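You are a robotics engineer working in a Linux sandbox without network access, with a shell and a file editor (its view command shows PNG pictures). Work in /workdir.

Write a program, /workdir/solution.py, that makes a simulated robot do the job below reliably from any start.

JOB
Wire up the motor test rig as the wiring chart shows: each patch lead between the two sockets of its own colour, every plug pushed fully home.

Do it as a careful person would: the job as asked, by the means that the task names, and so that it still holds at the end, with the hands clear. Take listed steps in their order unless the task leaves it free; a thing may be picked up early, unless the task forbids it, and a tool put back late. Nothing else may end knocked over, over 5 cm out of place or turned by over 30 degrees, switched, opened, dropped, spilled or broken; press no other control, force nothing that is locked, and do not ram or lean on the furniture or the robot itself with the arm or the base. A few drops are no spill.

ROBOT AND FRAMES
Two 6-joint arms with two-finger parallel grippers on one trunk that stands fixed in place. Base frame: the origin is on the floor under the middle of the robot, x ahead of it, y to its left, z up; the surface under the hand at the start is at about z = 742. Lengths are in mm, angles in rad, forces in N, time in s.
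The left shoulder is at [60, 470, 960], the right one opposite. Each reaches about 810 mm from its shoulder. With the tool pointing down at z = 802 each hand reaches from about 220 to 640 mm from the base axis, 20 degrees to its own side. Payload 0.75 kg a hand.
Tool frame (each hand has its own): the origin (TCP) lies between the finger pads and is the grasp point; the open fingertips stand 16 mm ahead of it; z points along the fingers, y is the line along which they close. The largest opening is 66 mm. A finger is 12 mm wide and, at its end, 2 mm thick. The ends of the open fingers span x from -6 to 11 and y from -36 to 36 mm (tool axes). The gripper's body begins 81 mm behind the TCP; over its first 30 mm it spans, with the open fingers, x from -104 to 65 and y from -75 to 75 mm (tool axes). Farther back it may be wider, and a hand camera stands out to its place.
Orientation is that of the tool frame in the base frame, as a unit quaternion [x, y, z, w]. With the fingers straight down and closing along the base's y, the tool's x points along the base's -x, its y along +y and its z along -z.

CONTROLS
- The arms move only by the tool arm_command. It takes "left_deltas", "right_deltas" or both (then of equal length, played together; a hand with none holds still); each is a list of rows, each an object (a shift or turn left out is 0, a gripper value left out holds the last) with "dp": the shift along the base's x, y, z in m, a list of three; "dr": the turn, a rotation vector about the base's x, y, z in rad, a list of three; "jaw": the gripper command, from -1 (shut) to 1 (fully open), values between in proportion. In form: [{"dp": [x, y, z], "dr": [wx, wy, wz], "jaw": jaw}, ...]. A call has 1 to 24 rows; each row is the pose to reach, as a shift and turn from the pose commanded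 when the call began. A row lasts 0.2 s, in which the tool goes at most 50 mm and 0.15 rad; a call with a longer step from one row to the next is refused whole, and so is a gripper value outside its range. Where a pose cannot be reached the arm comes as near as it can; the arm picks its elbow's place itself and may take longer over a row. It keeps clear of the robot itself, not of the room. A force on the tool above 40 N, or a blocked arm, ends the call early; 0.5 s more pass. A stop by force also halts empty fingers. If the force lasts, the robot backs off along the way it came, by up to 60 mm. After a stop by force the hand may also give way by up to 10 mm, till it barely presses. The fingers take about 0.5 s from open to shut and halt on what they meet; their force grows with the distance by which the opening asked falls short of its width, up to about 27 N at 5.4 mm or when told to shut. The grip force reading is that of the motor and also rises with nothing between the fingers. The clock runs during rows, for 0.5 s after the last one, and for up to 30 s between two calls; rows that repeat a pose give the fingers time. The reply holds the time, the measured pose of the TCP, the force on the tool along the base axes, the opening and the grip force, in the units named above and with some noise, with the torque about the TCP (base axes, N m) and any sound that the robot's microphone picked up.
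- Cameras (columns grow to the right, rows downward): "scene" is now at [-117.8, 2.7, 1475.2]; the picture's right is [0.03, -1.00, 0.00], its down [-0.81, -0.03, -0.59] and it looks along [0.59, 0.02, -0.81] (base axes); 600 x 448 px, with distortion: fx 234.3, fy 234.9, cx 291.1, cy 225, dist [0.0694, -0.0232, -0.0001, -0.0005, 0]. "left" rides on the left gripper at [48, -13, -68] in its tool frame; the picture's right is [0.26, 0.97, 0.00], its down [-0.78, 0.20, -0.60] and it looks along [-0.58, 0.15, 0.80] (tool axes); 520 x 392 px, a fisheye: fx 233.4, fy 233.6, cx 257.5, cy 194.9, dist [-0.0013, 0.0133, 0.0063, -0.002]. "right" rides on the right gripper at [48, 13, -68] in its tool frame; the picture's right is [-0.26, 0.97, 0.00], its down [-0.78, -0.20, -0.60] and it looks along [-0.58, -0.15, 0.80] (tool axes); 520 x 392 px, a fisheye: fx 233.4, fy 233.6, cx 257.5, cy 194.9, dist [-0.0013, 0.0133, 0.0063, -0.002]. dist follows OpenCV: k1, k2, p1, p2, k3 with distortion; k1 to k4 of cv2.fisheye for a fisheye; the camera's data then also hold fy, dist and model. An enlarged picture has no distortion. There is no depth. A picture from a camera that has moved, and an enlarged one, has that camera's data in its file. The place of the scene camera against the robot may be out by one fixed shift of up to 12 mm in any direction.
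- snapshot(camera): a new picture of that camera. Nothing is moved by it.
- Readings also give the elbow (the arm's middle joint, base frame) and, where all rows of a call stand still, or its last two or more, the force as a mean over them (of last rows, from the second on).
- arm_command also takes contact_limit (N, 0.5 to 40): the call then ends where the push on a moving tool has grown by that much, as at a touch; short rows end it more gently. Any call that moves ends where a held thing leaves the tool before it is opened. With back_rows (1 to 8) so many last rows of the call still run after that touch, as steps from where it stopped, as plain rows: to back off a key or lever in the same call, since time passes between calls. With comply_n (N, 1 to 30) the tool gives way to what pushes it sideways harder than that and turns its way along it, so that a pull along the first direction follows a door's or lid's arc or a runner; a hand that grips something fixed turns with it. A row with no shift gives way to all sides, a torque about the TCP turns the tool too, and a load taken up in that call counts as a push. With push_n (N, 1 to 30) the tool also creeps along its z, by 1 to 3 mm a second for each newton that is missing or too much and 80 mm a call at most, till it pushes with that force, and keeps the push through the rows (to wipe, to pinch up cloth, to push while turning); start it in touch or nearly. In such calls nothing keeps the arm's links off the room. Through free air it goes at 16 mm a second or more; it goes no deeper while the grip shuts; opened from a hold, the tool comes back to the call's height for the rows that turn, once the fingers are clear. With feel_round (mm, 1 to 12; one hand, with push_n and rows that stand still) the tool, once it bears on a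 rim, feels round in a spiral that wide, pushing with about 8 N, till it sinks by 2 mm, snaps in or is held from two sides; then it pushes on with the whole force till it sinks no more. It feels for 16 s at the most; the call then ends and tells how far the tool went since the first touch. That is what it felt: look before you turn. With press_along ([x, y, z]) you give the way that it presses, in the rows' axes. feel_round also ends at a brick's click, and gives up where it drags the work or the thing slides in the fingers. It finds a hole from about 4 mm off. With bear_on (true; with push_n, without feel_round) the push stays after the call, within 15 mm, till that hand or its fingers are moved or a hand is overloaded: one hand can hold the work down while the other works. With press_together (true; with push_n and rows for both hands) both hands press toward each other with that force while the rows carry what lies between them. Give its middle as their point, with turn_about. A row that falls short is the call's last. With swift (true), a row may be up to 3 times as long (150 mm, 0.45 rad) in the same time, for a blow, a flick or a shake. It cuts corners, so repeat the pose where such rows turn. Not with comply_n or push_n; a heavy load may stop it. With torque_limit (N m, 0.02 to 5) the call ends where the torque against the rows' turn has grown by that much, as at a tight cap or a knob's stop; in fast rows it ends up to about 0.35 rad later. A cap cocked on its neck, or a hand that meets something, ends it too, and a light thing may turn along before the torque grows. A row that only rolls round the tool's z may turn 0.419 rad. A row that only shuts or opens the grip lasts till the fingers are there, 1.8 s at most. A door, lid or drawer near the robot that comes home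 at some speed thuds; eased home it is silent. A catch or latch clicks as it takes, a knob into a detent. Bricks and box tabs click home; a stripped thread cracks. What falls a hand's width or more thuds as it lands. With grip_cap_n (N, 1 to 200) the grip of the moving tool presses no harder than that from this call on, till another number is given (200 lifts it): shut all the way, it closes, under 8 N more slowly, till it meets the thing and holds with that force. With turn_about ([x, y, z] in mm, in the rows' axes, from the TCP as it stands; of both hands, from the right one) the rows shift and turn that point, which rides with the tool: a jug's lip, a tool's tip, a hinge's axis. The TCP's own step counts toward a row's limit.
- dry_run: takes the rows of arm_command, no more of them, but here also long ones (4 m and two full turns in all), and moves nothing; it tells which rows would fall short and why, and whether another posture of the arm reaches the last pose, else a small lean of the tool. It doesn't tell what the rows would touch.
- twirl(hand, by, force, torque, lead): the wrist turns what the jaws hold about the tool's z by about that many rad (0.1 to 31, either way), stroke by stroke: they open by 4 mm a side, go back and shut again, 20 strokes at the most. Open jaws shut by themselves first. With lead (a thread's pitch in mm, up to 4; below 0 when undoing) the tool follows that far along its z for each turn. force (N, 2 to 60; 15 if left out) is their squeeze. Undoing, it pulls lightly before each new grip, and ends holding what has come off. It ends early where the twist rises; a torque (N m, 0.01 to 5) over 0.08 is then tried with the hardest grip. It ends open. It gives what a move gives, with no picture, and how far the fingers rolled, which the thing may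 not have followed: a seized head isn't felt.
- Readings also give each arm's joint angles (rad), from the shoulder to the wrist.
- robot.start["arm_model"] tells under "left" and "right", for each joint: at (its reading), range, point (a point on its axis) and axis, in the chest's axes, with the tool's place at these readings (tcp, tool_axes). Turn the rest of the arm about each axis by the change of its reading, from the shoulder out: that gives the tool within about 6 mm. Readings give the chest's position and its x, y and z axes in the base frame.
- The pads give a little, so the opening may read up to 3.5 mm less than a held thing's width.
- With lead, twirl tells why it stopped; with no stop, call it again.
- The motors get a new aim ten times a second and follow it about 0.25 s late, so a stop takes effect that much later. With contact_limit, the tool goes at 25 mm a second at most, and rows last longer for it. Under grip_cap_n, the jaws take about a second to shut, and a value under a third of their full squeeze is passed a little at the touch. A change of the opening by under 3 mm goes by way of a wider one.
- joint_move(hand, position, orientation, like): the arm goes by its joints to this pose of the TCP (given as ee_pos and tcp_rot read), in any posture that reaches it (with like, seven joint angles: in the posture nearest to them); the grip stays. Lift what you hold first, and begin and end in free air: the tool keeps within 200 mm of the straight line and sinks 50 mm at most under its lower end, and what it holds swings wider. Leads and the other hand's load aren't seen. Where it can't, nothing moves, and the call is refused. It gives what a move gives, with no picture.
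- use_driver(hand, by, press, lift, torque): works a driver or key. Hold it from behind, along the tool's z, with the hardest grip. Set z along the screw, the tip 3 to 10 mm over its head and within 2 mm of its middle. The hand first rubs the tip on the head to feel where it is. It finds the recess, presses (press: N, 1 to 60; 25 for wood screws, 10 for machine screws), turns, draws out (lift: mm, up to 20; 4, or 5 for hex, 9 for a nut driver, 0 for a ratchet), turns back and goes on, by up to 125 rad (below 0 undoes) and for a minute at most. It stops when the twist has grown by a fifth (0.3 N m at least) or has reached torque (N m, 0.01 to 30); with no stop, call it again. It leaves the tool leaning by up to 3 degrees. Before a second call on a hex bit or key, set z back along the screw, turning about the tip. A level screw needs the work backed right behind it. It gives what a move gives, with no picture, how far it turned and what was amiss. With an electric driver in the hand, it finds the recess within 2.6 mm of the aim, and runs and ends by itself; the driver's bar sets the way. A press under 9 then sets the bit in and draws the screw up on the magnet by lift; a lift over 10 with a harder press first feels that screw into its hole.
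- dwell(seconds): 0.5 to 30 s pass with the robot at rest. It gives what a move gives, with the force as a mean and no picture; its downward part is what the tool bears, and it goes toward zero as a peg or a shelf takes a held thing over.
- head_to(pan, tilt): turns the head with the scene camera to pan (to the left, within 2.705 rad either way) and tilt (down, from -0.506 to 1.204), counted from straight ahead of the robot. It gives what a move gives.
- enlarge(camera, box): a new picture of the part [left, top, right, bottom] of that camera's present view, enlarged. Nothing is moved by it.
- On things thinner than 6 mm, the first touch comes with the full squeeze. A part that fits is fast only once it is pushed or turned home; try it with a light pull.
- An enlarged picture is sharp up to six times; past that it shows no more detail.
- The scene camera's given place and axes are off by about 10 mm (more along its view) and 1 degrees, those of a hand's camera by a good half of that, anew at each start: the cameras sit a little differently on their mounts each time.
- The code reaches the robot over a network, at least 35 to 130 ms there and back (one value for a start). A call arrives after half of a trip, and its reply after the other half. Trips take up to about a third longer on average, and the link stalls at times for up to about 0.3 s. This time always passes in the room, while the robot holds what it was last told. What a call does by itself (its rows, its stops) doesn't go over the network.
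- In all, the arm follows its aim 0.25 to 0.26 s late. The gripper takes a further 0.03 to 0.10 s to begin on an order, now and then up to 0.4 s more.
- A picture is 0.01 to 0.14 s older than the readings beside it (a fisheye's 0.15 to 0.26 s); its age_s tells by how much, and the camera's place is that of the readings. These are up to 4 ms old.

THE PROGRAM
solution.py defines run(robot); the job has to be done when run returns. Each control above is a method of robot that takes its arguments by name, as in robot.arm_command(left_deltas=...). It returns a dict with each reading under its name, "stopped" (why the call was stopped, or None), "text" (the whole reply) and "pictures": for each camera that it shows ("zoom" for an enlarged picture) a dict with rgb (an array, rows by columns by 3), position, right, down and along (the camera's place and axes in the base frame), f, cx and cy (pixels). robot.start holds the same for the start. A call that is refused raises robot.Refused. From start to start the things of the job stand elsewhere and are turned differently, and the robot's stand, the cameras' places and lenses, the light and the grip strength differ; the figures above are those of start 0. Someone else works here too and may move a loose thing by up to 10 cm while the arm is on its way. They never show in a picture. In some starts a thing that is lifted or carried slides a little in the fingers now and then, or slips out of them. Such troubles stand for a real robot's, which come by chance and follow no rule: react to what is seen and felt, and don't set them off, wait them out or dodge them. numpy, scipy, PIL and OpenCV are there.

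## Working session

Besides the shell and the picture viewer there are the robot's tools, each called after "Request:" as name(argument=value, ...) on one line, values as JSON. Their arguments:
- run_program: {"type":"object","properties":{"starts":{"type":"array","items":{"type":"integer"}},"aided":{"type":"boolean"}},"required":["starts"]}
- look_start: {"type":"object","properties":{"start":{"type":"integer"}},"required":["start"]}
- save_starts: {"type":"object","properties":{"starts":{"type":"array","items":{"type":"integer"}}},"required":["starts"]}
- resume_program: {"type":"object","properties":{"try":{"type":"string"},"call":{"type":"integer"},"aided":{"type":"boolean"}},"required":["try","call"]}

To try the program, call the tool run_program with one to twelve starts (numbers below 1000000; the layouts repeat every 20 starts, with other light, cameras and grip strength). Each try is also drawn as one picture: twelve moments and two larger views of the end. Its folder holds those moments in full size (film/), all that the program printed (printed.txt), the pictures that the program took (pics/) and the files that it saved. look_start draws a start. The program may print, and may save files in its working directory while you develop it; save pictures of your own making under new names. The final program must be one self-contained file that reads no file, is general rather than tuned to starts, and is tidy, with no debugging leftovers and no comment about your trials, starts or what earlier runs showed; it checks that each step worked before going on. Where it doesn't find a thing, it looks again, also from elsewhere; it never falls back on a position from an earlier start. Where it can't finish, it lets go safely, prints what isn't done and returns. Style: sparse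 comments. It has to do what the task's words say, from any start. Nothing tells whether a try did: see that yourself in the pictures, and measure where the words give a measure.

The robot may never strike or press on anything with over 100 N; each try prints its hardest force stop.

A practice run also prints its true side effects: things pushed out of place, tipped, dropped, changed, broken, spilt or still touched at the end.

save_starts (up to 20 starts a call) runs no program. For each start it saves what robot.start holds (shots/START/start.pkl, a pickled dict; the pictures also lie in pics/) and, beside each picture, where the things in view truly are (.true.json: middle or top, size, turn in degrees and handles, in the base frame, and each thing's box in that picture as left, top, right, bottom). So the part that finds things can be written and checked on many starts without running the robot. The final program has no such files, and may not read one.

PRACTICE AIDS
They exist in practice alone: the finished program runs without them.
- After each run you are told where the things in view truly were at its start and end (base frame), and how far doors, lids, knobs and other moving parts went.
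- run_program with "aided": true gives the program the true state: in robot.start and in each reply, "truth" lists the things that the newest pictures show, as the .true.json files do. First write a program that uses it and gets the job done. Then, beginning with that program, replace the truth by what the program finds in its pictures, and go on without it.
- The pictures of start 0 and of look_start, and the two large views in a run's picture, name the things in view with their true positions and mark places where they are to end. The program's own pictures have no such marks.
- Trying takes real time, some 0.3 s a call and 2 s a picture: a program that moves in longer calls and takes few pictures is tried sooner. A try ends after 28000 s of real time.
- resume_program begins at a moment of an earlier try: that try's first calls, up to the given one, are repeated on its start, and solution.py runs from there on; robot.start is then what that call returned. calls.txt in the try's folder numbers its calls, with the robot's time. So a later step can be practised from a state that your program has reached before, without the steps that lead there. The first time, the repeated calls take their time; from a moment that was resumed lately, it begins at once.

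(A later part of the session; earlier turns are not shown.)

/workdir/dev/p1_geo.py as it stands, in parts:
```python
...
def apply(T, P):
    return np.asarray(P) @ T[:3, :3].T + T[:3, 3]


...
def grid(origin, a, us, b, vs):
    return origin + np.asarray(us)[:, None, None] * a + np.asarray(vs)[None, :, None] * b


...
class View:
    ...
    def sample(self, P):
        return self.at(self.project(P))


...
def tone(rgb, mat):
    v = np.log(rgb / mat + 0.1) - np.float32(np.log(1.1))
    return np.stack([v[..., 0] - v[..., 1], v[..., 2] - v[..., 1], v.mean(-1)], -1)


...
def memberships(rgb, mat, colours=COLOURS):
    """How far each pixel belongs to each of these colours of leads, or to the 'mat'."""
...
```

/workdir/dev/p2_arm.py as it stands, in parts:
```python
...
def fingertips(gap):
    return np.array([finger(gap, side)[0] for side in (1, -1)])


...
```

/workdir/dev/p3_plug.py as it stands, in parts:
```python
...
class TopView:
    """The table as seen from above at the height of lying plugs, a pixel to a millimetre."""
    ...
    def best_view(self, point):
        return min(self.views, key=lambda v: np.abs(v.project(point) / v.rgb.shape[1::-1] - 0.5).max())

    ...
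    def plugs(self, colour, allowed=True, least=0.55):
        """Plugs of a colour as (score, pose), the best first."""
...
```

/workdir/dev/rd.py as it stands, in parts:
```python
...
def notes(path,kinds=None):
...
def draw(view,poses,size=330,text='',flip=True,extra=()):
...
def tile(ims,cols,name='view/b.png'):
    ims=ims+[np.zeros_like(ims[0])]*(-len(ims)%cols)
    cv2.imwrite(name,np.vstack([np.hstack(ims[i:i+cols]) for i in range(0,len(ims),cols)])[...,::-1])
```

View /workdir/view/b.png

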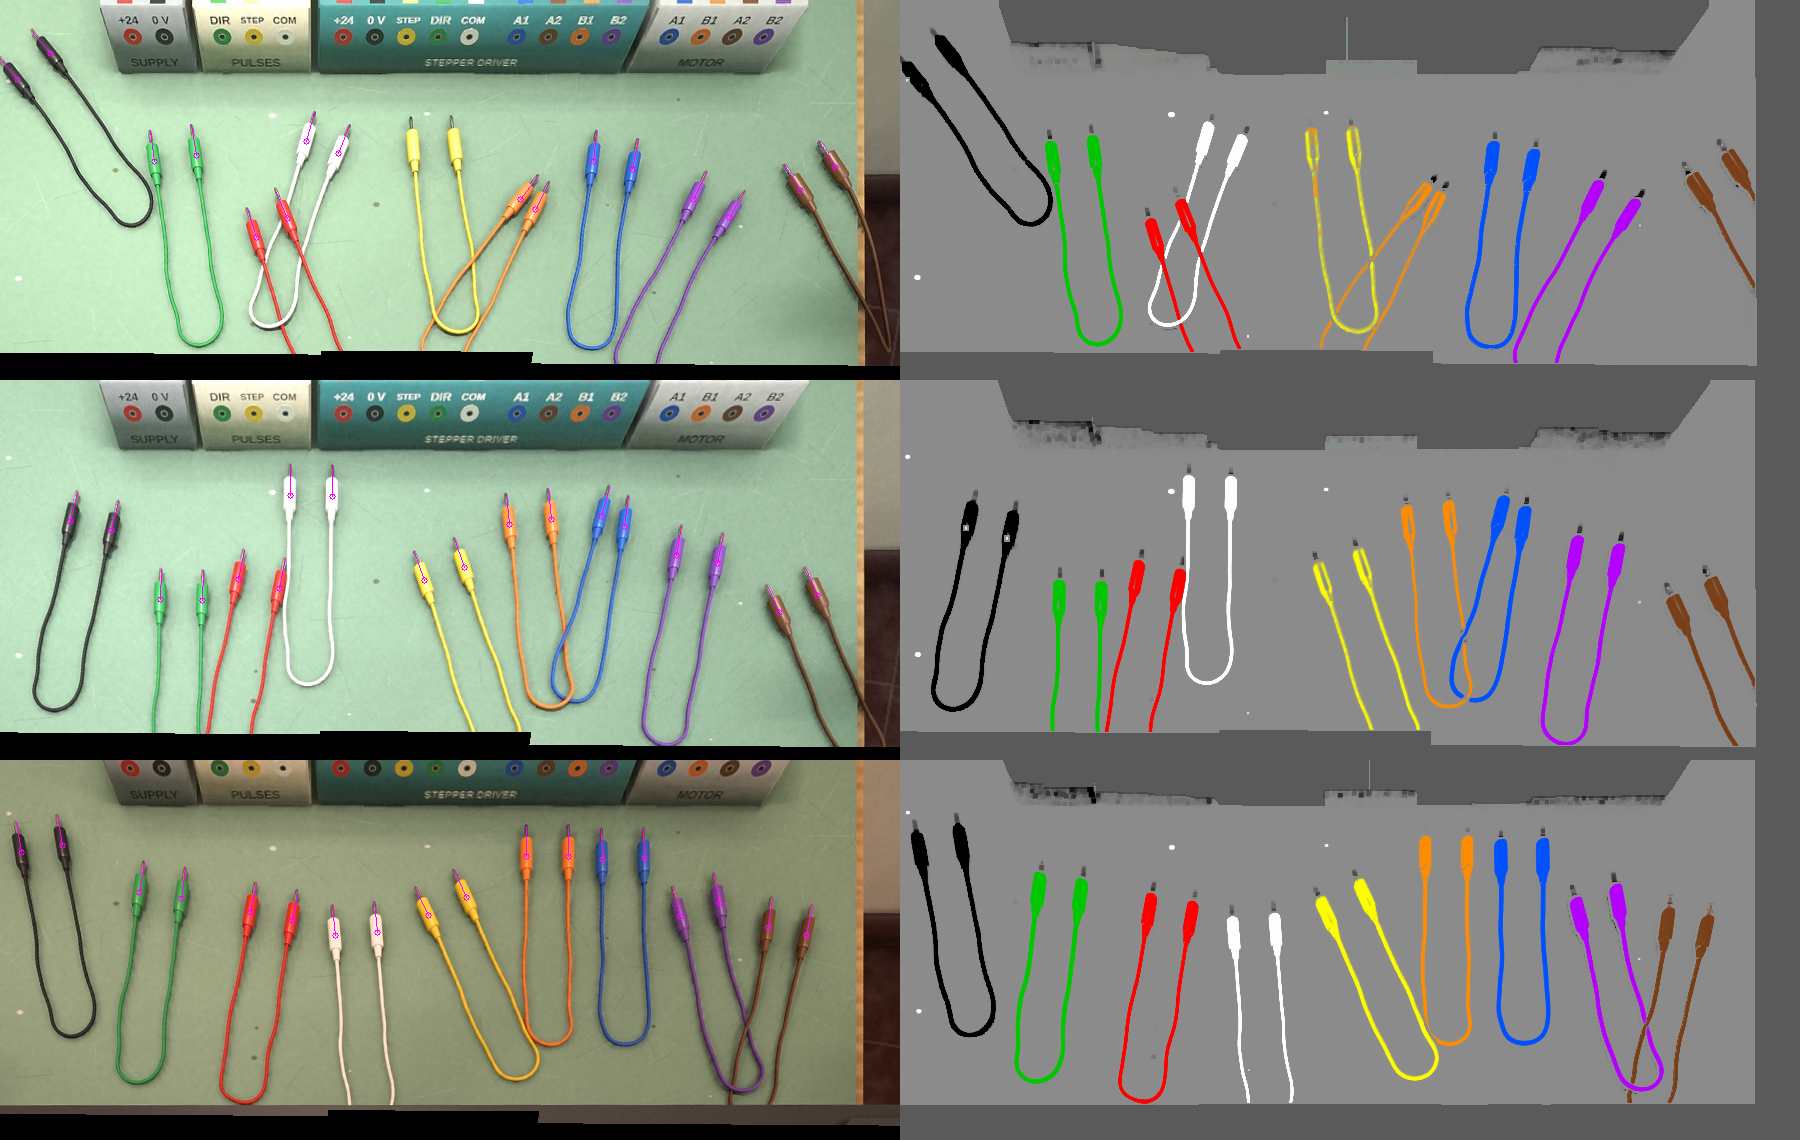

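```bash
cd /workdir && python3 - <<'E'
import sys; sys.path.insert(0,'dev')
from rd import *
ims=[]
for r,pts in (('031_start5008',[(445,-101),(446,-142),(403,-215)]),('031_start5029',[(389,-111),(402,-150),(440,-197)]),('022_start84',[(436,-55)])):
    d=list(notes('runs/'+r,('look',)))[0][2]; mid=d['S'][:,1].mean()
    top=TopView(d['views'],(200,mid-520),(640,mid+520)); print(r,top.mat)
    for c in ('yellow','orange','red'):
        L=top.plugs(c,True,0.2)[:2]
        for s,p in L[:1]:
            P=apply(p,grid(np.zeros(3),Y,np.arange(-5,6,1.),X,np.arange(-8,9,1.)))
            rgb=np.median(top.best_view(p[:3,3]).sample(P)[0],1)
            print(c,'%.2f'%s,' '.join('%d,%d,%d'%tuple(v) for v in rgb))
            print('    ',' '.join('%.2f,%.2f,%.2f'%tuple(v) for v in tone(rgb,top.mat)[1::2]), memberships(rgb,top.mat)[c])
for k,t,n in notes('runs/031_start5029',['tips']):
    v=n['view']; ims.append(draw(v,[],size=400,text=n['hand'],extra=list(apply(v.tool,fingertips(n['gap'])))))
for k,t,n in notes('runs/031_start5008',['tips']):
    v=n['view']; ims.append(draw(v,[],size=400,text=n['hand'],extra=list(apply(v.tool,fingertips(n['gap'])))))
tile(ims,3)
E
```

```text
031_start5008 [192. 228. 189.]
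yellow 0.53 255,255,136 255,255,159 255,255,176 255,255,163 254,254,140 255,255,119 255,253,101 255,243,79 241,221,74 178,170,74 142,155,107
     0.16,-0.26,0.07 0.16,-0.24,0.08 0.16,-0.51,-0.02 0.20,-0.81,-0.14 0.19,-0.54,-0.38 [0.33 0.14 0.06 0.12 0.27 0.64 0.91 0.98 0.94 0.53 0.1 ]
orange 0.83 185,122,67 240,139,56 254,154,64 255,169,84 253,176,97 255,191,116 255,204,135 255,195,122 253,179,96 255,171,83 254,162,71
     0.64,-0.58,-0.42 0.53,-0.44,-0.24 0.42,-0.27,-0.11 0.40,-0.25,-0.09 0.52,-0.46,-0.24 [0.48 0.99 0.99 0.97 0.81 0.36 0.07 0.2  0.89 0.97 0.98]
red 0.99 209,91,72 245,76,63 253,82,73 252,94,86 248,118,109 255,168,160 252,138,131 250,100,91 253,81,71 253,71,60 238,68,54
     1.16,0.00,-0.55 1.01,0.08,-0.40 0.53,0.12,-0.05 0.96,0.08,-0.37 1.24,0.01,-0.57 [0.99 0.99 0.99 0.99 0.99 0.88 0.97 0.99 0.99 0.99 0.99]
031_start5029 [185. 221. 189.]
yellow 0.74 220,221,120 250,245,102 254,252,103 255,254,121 255,255,147 255,255,166 255,255,150 254,255,123 255,253,101 255,249,86 255,238,68
     0.18,-0.64,-0.06 0.17,-0.52,0.01 0.16,-0.25,0.10 0.16,-0.51,0.01 0.19,-0.79,-0.09 [0.37 0.91 0.95 0.71 0.25 0.11 0.22 0.71 0.96 0.99 0.98]
orange 0.90 249,165,80 255,173,85 254,180,98 254,192,117 255,201,128 253,182,102 252,169,79 254,160,66 254,153,55 249,142,49 220,127,51
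     0.52,-0.47,-0.21 0.42,-0.30,-0.09 0.46,-0.37,-0.14 0.58,-0.61,-0.30 0.67,-0.73,-0.41 [0.98 0.98 0.93 0.57 0.3  0.88 0.98 0.98 0.97 0.98 0.98]
red 0.98 238,66,55 252,73,62 254,85,75 253,97,89 253,118,112 255,154,148 254,135,128 248,95,86 250,82,71 238,77,64 221,106,89
     1.22,-0.01,-0.53 1.00,0.06,-0.36 0.62,0.10,-0.08 1.00,0.05,-0.38 1.13,-0.02,-0.53 [0.99 0.99 0.99 0.99 0.99 0.94 0.98 0.99 0.99 0.99 0.99]
022_start84 [178. 209. 174.]
yellow 0.65 255,246,106 255,250,121 254,252,135 255,254,152 255,254,152 254,251,131 255,247,111 255,242,94 254,231,76 239,214,77 171,165,80
     0.17,-0.49,0.06 0.15,-0.30,0.13 0.16,-0.42,0.08 0.20,-0.68,-0.03 0.25,-0.73,-0.14 [0.86 0.62 0.38 0.17 0.17 0.43 0.78 0.95 0.98 0.93 0.44]
orange 0.94 229,143,69 251,148,64 255,157,71 254,165,84 255,174,98 255,181,106 253,170,90 254,162,74 255,157,65 253,147,56 236,138,55
     0.63,-0.55,-0.28 0.54,-0.42,-0.17 0.46,-0.31,-0.08 0.56,-0.51,-0.21 0.64,-0.64,-0.32 [0.98 0.99 0.99 0.96 0.79 0.63 0.93 0.98 0.98 0.99 0.99]
red 0.99 223,64,51 247,68,56 254,76,65 253,85,75 249,100,91 255,141,132 253,125,116 248,88,79 253,78,67 247,72,59 214,83,67
     1.25,-0.01,-0.54 1.10,0.05,-0.39 0.68,0.10,-0.09 1.05,0.06,-0.38 1.21,-0.01,-0.51 [0.99 0.99 0.99 0.99 0.99 0.96 0.98 0.99 0.99 0.99 0.99]
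```

View /workdir/view/b.png

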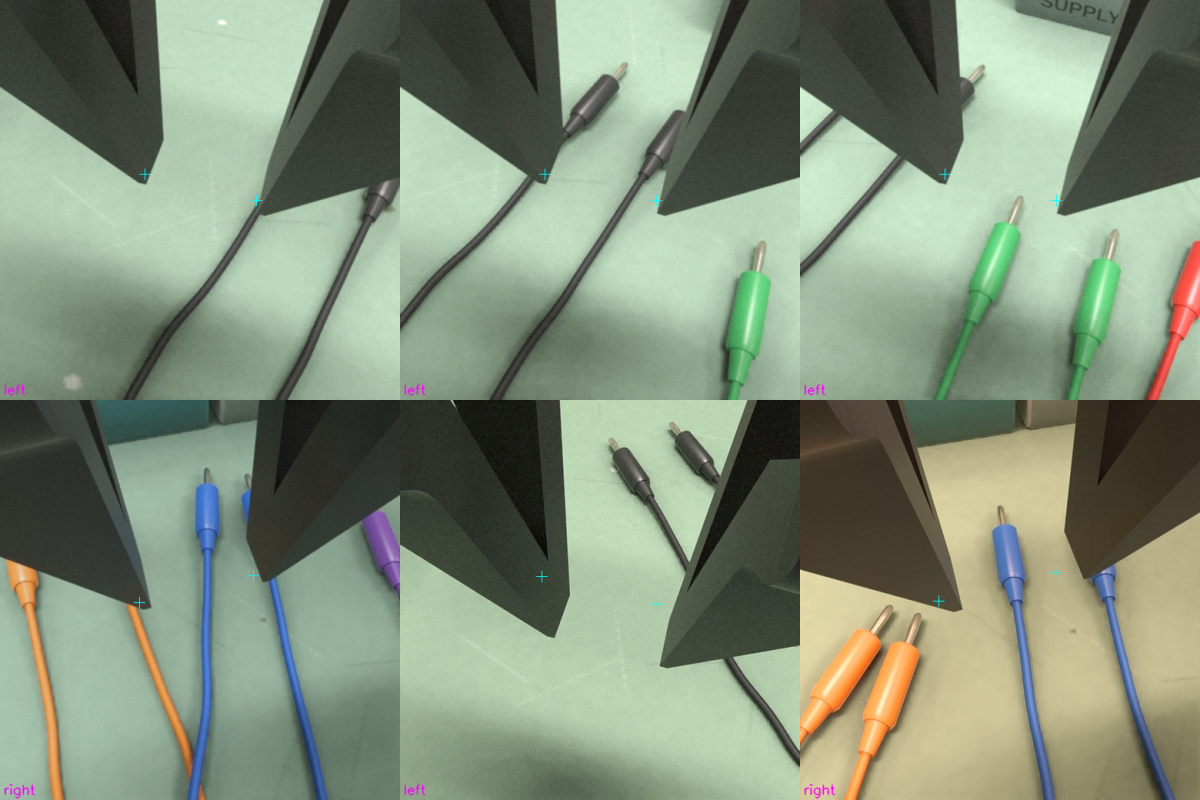

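```bash
cd /workdir && ls dev && wc -l dev/p*.py && cat dev/p1_geo.py
```

```text
__pycache__
a1.py
a2.py
a3.py
a4.py
a5.py
a6.py
a7.py
a8.py
b1.pkl
b1.py
b2.pkl
b2.py
b3.py
c1.py
c2.py
c3.py
c4.py
c5.py
c6.py
c7.py
c8.py
cal.pkl
cam.py
ed.py
ex.py
f1.py
f2.py
fake.py
g1.py
g10.py
g11.py
g12.py
g13.py
g14.py
g15.py
g16.py
g2.py
g3.py
g4.py
g5.py
g6.py
g7.py
g8.py
g9.py
h1.py
h2.py
h3.pkl
h3.py
h4.py
h5.pkl
h5.py
h6.py
h7.py
h8.py
h9.py
held.pkl
k1.py
k2.py
k3.py
k4.py
k5.py
k6.py
kin.py
m1.py
m2.py
m3.py
m4.py
m5.py
m6.py
n1.py
old
p1_geo.py
p2_arm.py
p3_plug.py
p4_hand.py
p5_bench.py
p6_job.py
pnp.pkl
rd.py
resume.py
s1.py
s2.py
s3.py
s4.py
s5.py
scenes.pkl
sheet.py
solution_run008.py
st1.py
st2.py
st3.pkl
st3.py
st4.py
t1.py
t2.py
t3.py
t4.py
t5.py
t6.py
t7.py
t8.py
t9.py
v1.py
v2.py
v2r.py
v3.py
v4.py
v5.py
v6.py
v7.py
v8.py
vis.py
x
  300 dev/p1_geo.py
  148 dev/p2_arm.py
  220 dev/p3_plug.py
  160 dev/p4_hand.py
  207 dev/p5_bench.py
  528 dev/p6_job.py
 1563 total
from collections import Counter, defaultdict, namedtuple
from contextlib import suppress
from itertools import combinations, product

import cv2
import numpy as np
from scipy.optimize import least_squares
from scipy.spatial.transform import Rotation as Rot

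# Lengths in mm. The world frame is the base frame, tied to the rig as the scene camera sees it.
TABLE = 742.0
SOCKET_Z = TABLE + 42.0
DISC_R = 8.5
SOCKETS = [('red', 0), ('black', 30), ('green', 85), ('yellow', 115), ('white', 145), ('red', 200), ('black', 230),
           ('yellow', 260), ('green', 290), ('white', 320), ('blue', 365), ('brown', 395), ('orange', 425),
           ('purple', 455), ('blue', 510), ('orange', 540), ('brown', 570), ('purple', 600)]
ALONG = np.array([s[1] for s in SOCKETS], float)

# A plug's frame lies in the middle of its barrel, with x toward the pin.
BARREL_R, BARREL_END, PIN_END, TAIL_END = 5.95, 14.4, 30.4, -25.6
TAIL_R = (4.2, 2.8)
LYING_Z = TABLE + BARREL_R
CABLE = 330.0

# Log colour against the mat: red - green, blue - green, lightness.
TONES = dict(red=(1.3, 0.02, -0.45), green=(-0.62, -0.38, -0.4), yellow=(0.34, -1.08, 0.0), orange=(0.72, -0.62, -0.15),
             blue=(-0.32, 0.73, -0.34), purple=(0.58, 0.82, -0.2), brown=(0.48, -0.17, -0.7), black=(0.14, 0.1, -0.8),
             white=(0.17, 0.11, 0.4))
COLOURS = list(TONES)
# The colours whose shaded side or edge can pass for another one.
SHADE_OF = dict(brown=('orange', 'yellow', 'red'), orange=('yellow',), red=('orange',), black=[c for c in TONES if c != 'black'])
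X, Y, Z = np.eye(3)
import pickle, time, os  #dbg
np.set_printoptions(precision=2, suppress=True, linewidth=220)  #dbg
DBG = dict(file=None, log=None, t=0)  #dbg
def note(kind, **data):  #dbg
    if 'reply' in data: DBG['t'] = data['reply']['clock']; data['reply'] = {k: v for k, v in data['reply'].items() if k != 'pictures'}  #dbg
    data = {k: dict(v.__dict__, isview=1) if isinstance(v, View) else [dict(w.__dict__, isview=1) for w in v] if k == 'views' else v for k, v in data.items()}  #dbg
    if DBG['file']: pickle.dump((kind, DBG['t'], data), DBG['file']); DBG['file'].flush()  #dbg
def log(*a):  #dbg
    print('%6.1f' % DBG['t'], *a, file=DBG['log'], flush=True)  #dbg


def rot(v):
    return cv2.Rodrigues(np.array(v, float))[0]


def rotvec(R):
    return Rot.from_matrix(R).as_rotvec()


def frame(R=np.eye(3), p=(0, 0, 0)):
    T = np.eye(4)
    T[:3, :3], T[:3, 3] = R, p
    return T


def inverse(T):
    return frame(T[:3, :3].T, -T[:3, :3].T @ T[:3, 3])


def apply(T, P):
    return np.asarray(P) @ T[:3, :3].T + T[:3, 3]


def unit(v):
    return v / (np.linalg.norm(v, axis=-1, keepdims=True) + 1e-12)


def nudge(T, x):
    return frame(rot(x[3:6]) @ T[:3, :3], T[:3, 3] + x[:3])


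def shifted(T, d):
    return frame(p=d) @ T


def difference(a, b):
    return np.r_[a[:3, 3] - b[:3, 3], rotvec(a[:3, :3] @ b[:3, :3].T)]


def sigmoid(x):
    return 1 / (1 + np.exp(-np.clip(x, -30, 30)))


def grid(origin, a, us, b, vs):
    return origin + np.asarray(us)[:, None, None] * a + np.asarray(vs)[None, :, None] * b


def peak(m):
    i, j = np.unravel_index(np.argmax(m), m.shape)
    if not (0 < i < m.shape[0] - 1 and 0 < j < m.shape[1] - 1):
        return None

    def off(a, b, c):
        return 0.5 * (a - c) / min(a - 2 * b + c, -1e-9)
    return i + off(*m[i - 1:i + 2, j]), j + off(*m[i, j - 1:j + 2]), m[i, j]


class View:
    """A picture with the pose of its camera: `told` as given, `T` as corrected."""

    def __init__(self, pic):
        self.rgb = pic['rgb']
        self.f = np.array([pic['f'], pic.get('fy', pic['f'])])
        self.c = np.array([pic['cx'], pic['cy']])
        self.dist, self.fisheye = pic.get('dist'), pic.get('model') == 'fisheye'
        axes = Rot.from_matrix(np.array([pic['right'], pic['down'], pic['along']]).T).as_matrix()
        self.T = self.told = frame(axes, pic['position'])

    def local(self, P):
        return (P - self.T[:3, 3]) @ self.T[:3, :3]

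    def pixels(self, c):
        d = self.dist
        if self.fisheye:
            r = np.hypot(c[..., 0], c[..., 1]) + 1e-9
            t = np.arctan2(r, c[..., 2])
            k = t * np.polyval([*d[::-1], 1], t * t) / r
        else:
            k = 1 / np.maximum(c[..., 2], 1e-3)
            if d is not None:
                r2 = np.minimum((c[..., 0] ** 2 + c[..., 1] ** 2) * k * k, 3)
                k = k * (1 + d[0] * r2 + d[1] * r2 * r2)
        return c[..., :2] * k[..., None] * self.f + self.c

    def project(self, P):
        return self.pixels(self.local(P))

    def at(self, uv):
        uv = uv.astype(np.float32)
        h, w = self.rgb.shape[:2]
        ok = (uv[..., 0] >= 0) & (uv[..., 1] >= 0) & (uv[..., 0] <= w - 1) & (uv[..., 1] <= h - 1)
        return cv2.remap(self.rgb, uv, None, cv2.INTER_LINEAR, borderMode=cv2.BORDER_REPLICATE).astype(np.float32), ok

    def sample(self, P):
        return self.at(self.project(P))


def mosaic(views, P):
    im, seen = np.zeros(P.shape, np.float32), np.zeros(P.shape[:2], bool)
    for v in views:
        a, ok = v.sample(P)
        im[ok] = a[ok]
        seen |= ok
    return im, seen


def mat_colour(rgb):
    """The colour of the well-lit mat, from a picture that shows more of it than of anything else."""
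    c = rgb.reshape(-1, 3)[::7].astype(np.float32) + 1
    c = c[c[:, 1] >= 0.5 * np.percentile(c[:, 1], 80)]
    tint = np.log(c[:, ::2] / c[:, 1:2])
    tries = tint[::len(tint) // 100 + 1]
    near = np.linalg.norm(tint - tries[:, None], axis=2) < 0.06
    c = c[near[near.sum(1).argmax()]]
    return np.median(c[c[:, 1] >= np.percentile(c[:, 1], 30)], 0)


def tone(rgb, mat):
    v = np.log(rgb / mat + 0.1) - np.float32(np.log(1.1))
    return np.stack([v[..., 0] - v[..., 1], v[..., 2] - v[..., 1], v.mean(-1)], -1)


def unlikeness(t, centre, colour):
    """Squared distance of tones from a shade of a lead's colour, in standard deviations."""
    a, b, light = map(float, centre)
    m = float(np.hypot(a, b))
    along = (t[..., 0] * a + t[..., 1] * b) / m - m
    across = (t[..., 1] * a - t[..., 0] * b) / m
    dl = t[..., 2] - light
    if colour in ('black', 'white'):
        dl = np.maximum(dl if colour == 'black' else -dl, 0)
        return (along / 0.07) ** 2 + (across / 0.06) ** 2 + (dl / (0.3 if colour == 'black' else 0.15)) ** 2
    return (along / (0.02 + 0.2 * m)) ** 2 + (across / (0.05 + 0.06 * m)) ** 2 + (dl / 0.4) ** 2


def memberships(rgb, mat, colours=COLOURS):
    """How far each pixel belongs to each of these colours of leads, or to the 'mat'."""
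    t, like = tone(rgb, mat), {}
    for c, (a, b, light) in TONES.items():
        lit = 1.1 * np.exp(light + np.array([a, 0, b]) - (a + b) / 3) + 0.02
        shades = [TONES[c], tone(np.minimum(lit * mat, 255), mat)][:1 if c == 'black' else 2]
        like[c] = np.exp(-0.5 * np.minimum(np.min([unlikeness(t, s, c) for s in shades], 0), 60))
    dl = np.maximum(np.maximum(-0.7 - t[..., 2], t[..., 2] - 0.2), 0)
    like['mat'] = 2 * np.exp(-0.5 * np.minimum((t[..., 0] ** 2 + t[..., 1] ** 2) / 0.045 ** 2 + (dl / 0.15) ** 2, 60))
    total = sum(like.values()) + 0.01
    return {c: like[c] / total for c in colours}


def strange(rgb, mat, colour, own=True):
    """How far each pixel shows a lead, whatever the light on it. Where `own`, this colour doesn't count."""
    return np.min([sum(m * np.logical_not(own) if c == colour else m for c, m in memberships(rgb, mat * light).items())
                   for light in (1.5, 1, 0.6, 0.35)], 0)


def socket_shapes(u, v):
    """What a socket on its panel is made of: ground, slope of the light, disc, hole and metal ring."""
    r = np.hypot(u, v)
    return np.stack([np.ones_like(r), v] + [sigmoid((a - r) / 0.3) for a in (DISC_R, 2.45, 3.25)], 1)


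def disc_fit(im, step):
    """At each place of a face-on picture: the share of its variance that a socket explains, and the disc's colour."""
    n = int(12 / step)
    v, u = np.mgrid[-n:n + 1, -n:n + 1] * step
    r = np.hypot(u, v)
    use = r <= 12
    Q = np.linalg.qr(socket_shapes(u[use], v[use]))[0]

    def corr(img, w):
        k = np.zeros(r.shape, np.float32)
        k[use] = w
        return cv2.filter2D(img, -1, k)[n:-n, n:-n]
    im = im - 128
    parts = [(corr(im, q) ** 2).sum(-1) for q in Q.T]
    total = corr((im * im).sum(-1), 1) - parts[0] - parts[1]
    ring = (r[use] > 4) & (r[use] < 7.5)
    return sum(parts[2:]) / (np.maximum(total, 0) + 40 * use.sum()), corr(im, ring / ring.sum()) + 128, n


def match_row(views, mat, x, y, half, least, tolerance):
    """Finds the row of sockets near the plane at x. Returns {socket: place on that plane}."""
    step = 0.75
    P = grid(np.array([x, y, SOCKET_Z]), -Z, np.arange(-110, 110, step), -Y, np.arange(-half, half, step))
    im, ok = mosaic(views, P)
    score, colour, n = disc_fit(im, step)
    hit = (score == cv2.dilate(score, np.ones((21, 21)))) & (score > 0.35) & ok[n:-n, n:-n]
    order = np.argsort(-score[hit])[:40]
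    C, t = P[n:-n, n:-n][hit][order], tone(colour[hit][order], mat)
    hue = np.array([np.hypot(*(t[:, :2] - TONES[c][:2]).T) / (0.2 + 0.35 * np.hypot(*TONES[c][:2])) for c, _ in SOCKETS])
    pairs = np.argwhere(hue < 1)
    best, found = 0, {}
    for i, a in pairs:
        for j, b in pairs[pairs[:, 0] > i]:
            along = (C[b] - C[a]) / (ALONG[j] - ALONG[i])
            if 0.7 < -along[1] < 1.4 and abs(along[2]) < 0.2:
                d = np.linalg.norm((C[a] + np.outer(ALONG - ALONG[i], along))[:, None] - C, axis=2) + 99 * (hue > 1)
                good = np.flatnonzero(d.min(1) < tolerance)
                worth = (2 - d.min(1)[good] / tolerance).sum()
                if worth > best and len(good) >= least:
                    best, found = worth, {k: C[d[k].argmin()] for k in good}
    return found


def depth_in(uv, corners):
    """How many pixels each point lies inside the hull of the corners."""
    hull = cv2.convexHull(corners.astype(np.float32))[:, 0]
    edge = unit(np.roll(hull, -1, 0) - hull)
    normal = np.stack([-edge[:, 1], edge[:, 0]], 1)
    return (uv @ normal.T - (hull * normal).sum(1)).min(-1)


def find_socket(view, centre, reach, hidden=(), least=0.45):
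    """Where an empty socket shows within `reach` of its expected place, or None. `hidden` are bodies before it."""
    g = np.arange(-reach - 11, reach + 11, 0.5)
    P = grid(centre, Z, g, Y, g)
    uv = view.project(P)
    im, ok = view.at(uv)
    for corners in hidden:
        ok &= depth_in(uv, view.project(corners)) < -0.01 * view.f[0]
    rgb, (u, v) = im[ok], (P[ok] - centre)[:, 1:].T

    def misfit(c, use):
        A = socket_shapes(u[use] - c[0], v[use] - c[1])
        return [rgb[use] - B @ np.linalg.solve(B.T @ B + 1e-3 * np.eye(B.shape[1]), B.T @ rgb[use]) for B in (A, A[:, :2], A[:, :3])]

    def near(c, r=11):
        return np.hypot(u - c[0], v - c[1]) < r

    def merit(c):
        if near(c, 4).sum() < 60:
            return 0, 0
        full, ground, disc = [(e * e).sum() + 10 * len(e) for e in misfit(c, near(c))]
        return 1 - full / ground, 1 - full / disc
    steps = np.arange(-reach, reach + 0.1, 1.5)
    c = max(((a, b) for a in steps for b in steps), key=lambda c: sum(merit(c)))
    if sum(merit(c)) > 0.3:
        use = near(c)
        c = least_squares(lambda x: misfit(x, use)[0].ravel(), c, loss='soft_l1', f_scale=8, xtol=1e-3, ftol=1e-4).x
    whole, core = merit(c)
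    DBG['sock'] = whole, core  #dbg
    return centre + np.r_[0, c] if whole > least and core > least - 0.33 and np.abs(c).max() < reach + 1 else None


def find_rig(views):
    """The sockets' places, and the scene camera's pose corrected to agree with them."""
    v = views[1]
    eye = v.T[:3, 3]
    hits = match_row(views, mat_colour(v.rgb), 535.0, 0, 620, 12, 3)
    if not hits:
        return None
    K, P = list(hits), np.array(list(hits.values()))
    level = eye + (P - eye) * ((SOCKET_Z - eye[2]) / (P[:, 2] - eye[2]))[:, None]
    S = np.array([level[:, 0].mean(), (level[:, 1] + ALONG[K]).mean(), SOCKET_Z]) - np.outer(ALONG, Y)
    rays = unit(v.local(P))

    def cost(x):
        return np.r_[(unit(apply(inverse(nudge(v.told, x)), S[K])) - rays).ravel() / 3e-4, x[:3] / 10, x[3:] / 0.015]
    return S, nudge(v.told, least_squares(cost, np.zeros(6), x_scale=[1, 1, 1, .001, .001, .001]).x)
```

```bash
cd /workdir && cat dev/m6.py && cat build.py
```

```text
import sys; sys.path.insert(0,'dev')
from rd import *
ims=[]
for a in sys.argv[1:]:
    run,*i=a.split(':'); d=list(notes('runs/'+run,('look',)))[int(i[0]) if i else -1][2]
    mid=d['S'][:,1].mean()
    top=TopView(d['views'],(200,mid-520),(640,mid+520)); print(a,top.mat)
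    def show(im): return np.ascontiguousarray(im[::-1,::-1][60:,70:-70])
    im=top.rgb.astype(np.uint8).copy()
    for c,L in d['loose'].items():
        for p in L:
            q=apply(p,[[0,0,0],[30,0,0]])[:,:2]-top.low
            cv2.line(im,tuple(map(int,q[0][::-1])),tuple(map(int,q[1][::-1])),(255,0,255),1); cv2.circle(im,tuple(map(int,q[0][::-1])),3,(255,0,255),1)
    pal=dict(red=(255,0,0),green=(0,200,0),yellow=(255,255,0),orange=(255,140,0),blue=(0,80,255),purple=(180,0,255),brown=(120,60,20),black=(0,0,0),white=(255,255,255))
    seg=np.ones_like(top.rgb)*(90+50*top.table[...,None])
    for c,m in top.solid.items(): seg=seg*(1-m[...,None])+m[...,None]*np.array(pal[c])
    ims+=[show(im),show(seg.astype(np.uint8))]
tile(ims,2)
import sys,glob
final='final' in sys.argv
out=''
for f in sorted(glob.glob('/workdir/dev/p[0-9]_*.py')):
    s=open(f).read()
    if '#--\n' in s: s=s.split('#--\n',1)[1]
    out+=s
if final: out=''.join(l for l in out.splitlines(True) if not l.rstrip().endswith('#dbg'))
open('/workdir/solution.py','w').write(out)
compile(out,'solution.py','exec'); print(len(out.splitlines()),'lines')
```

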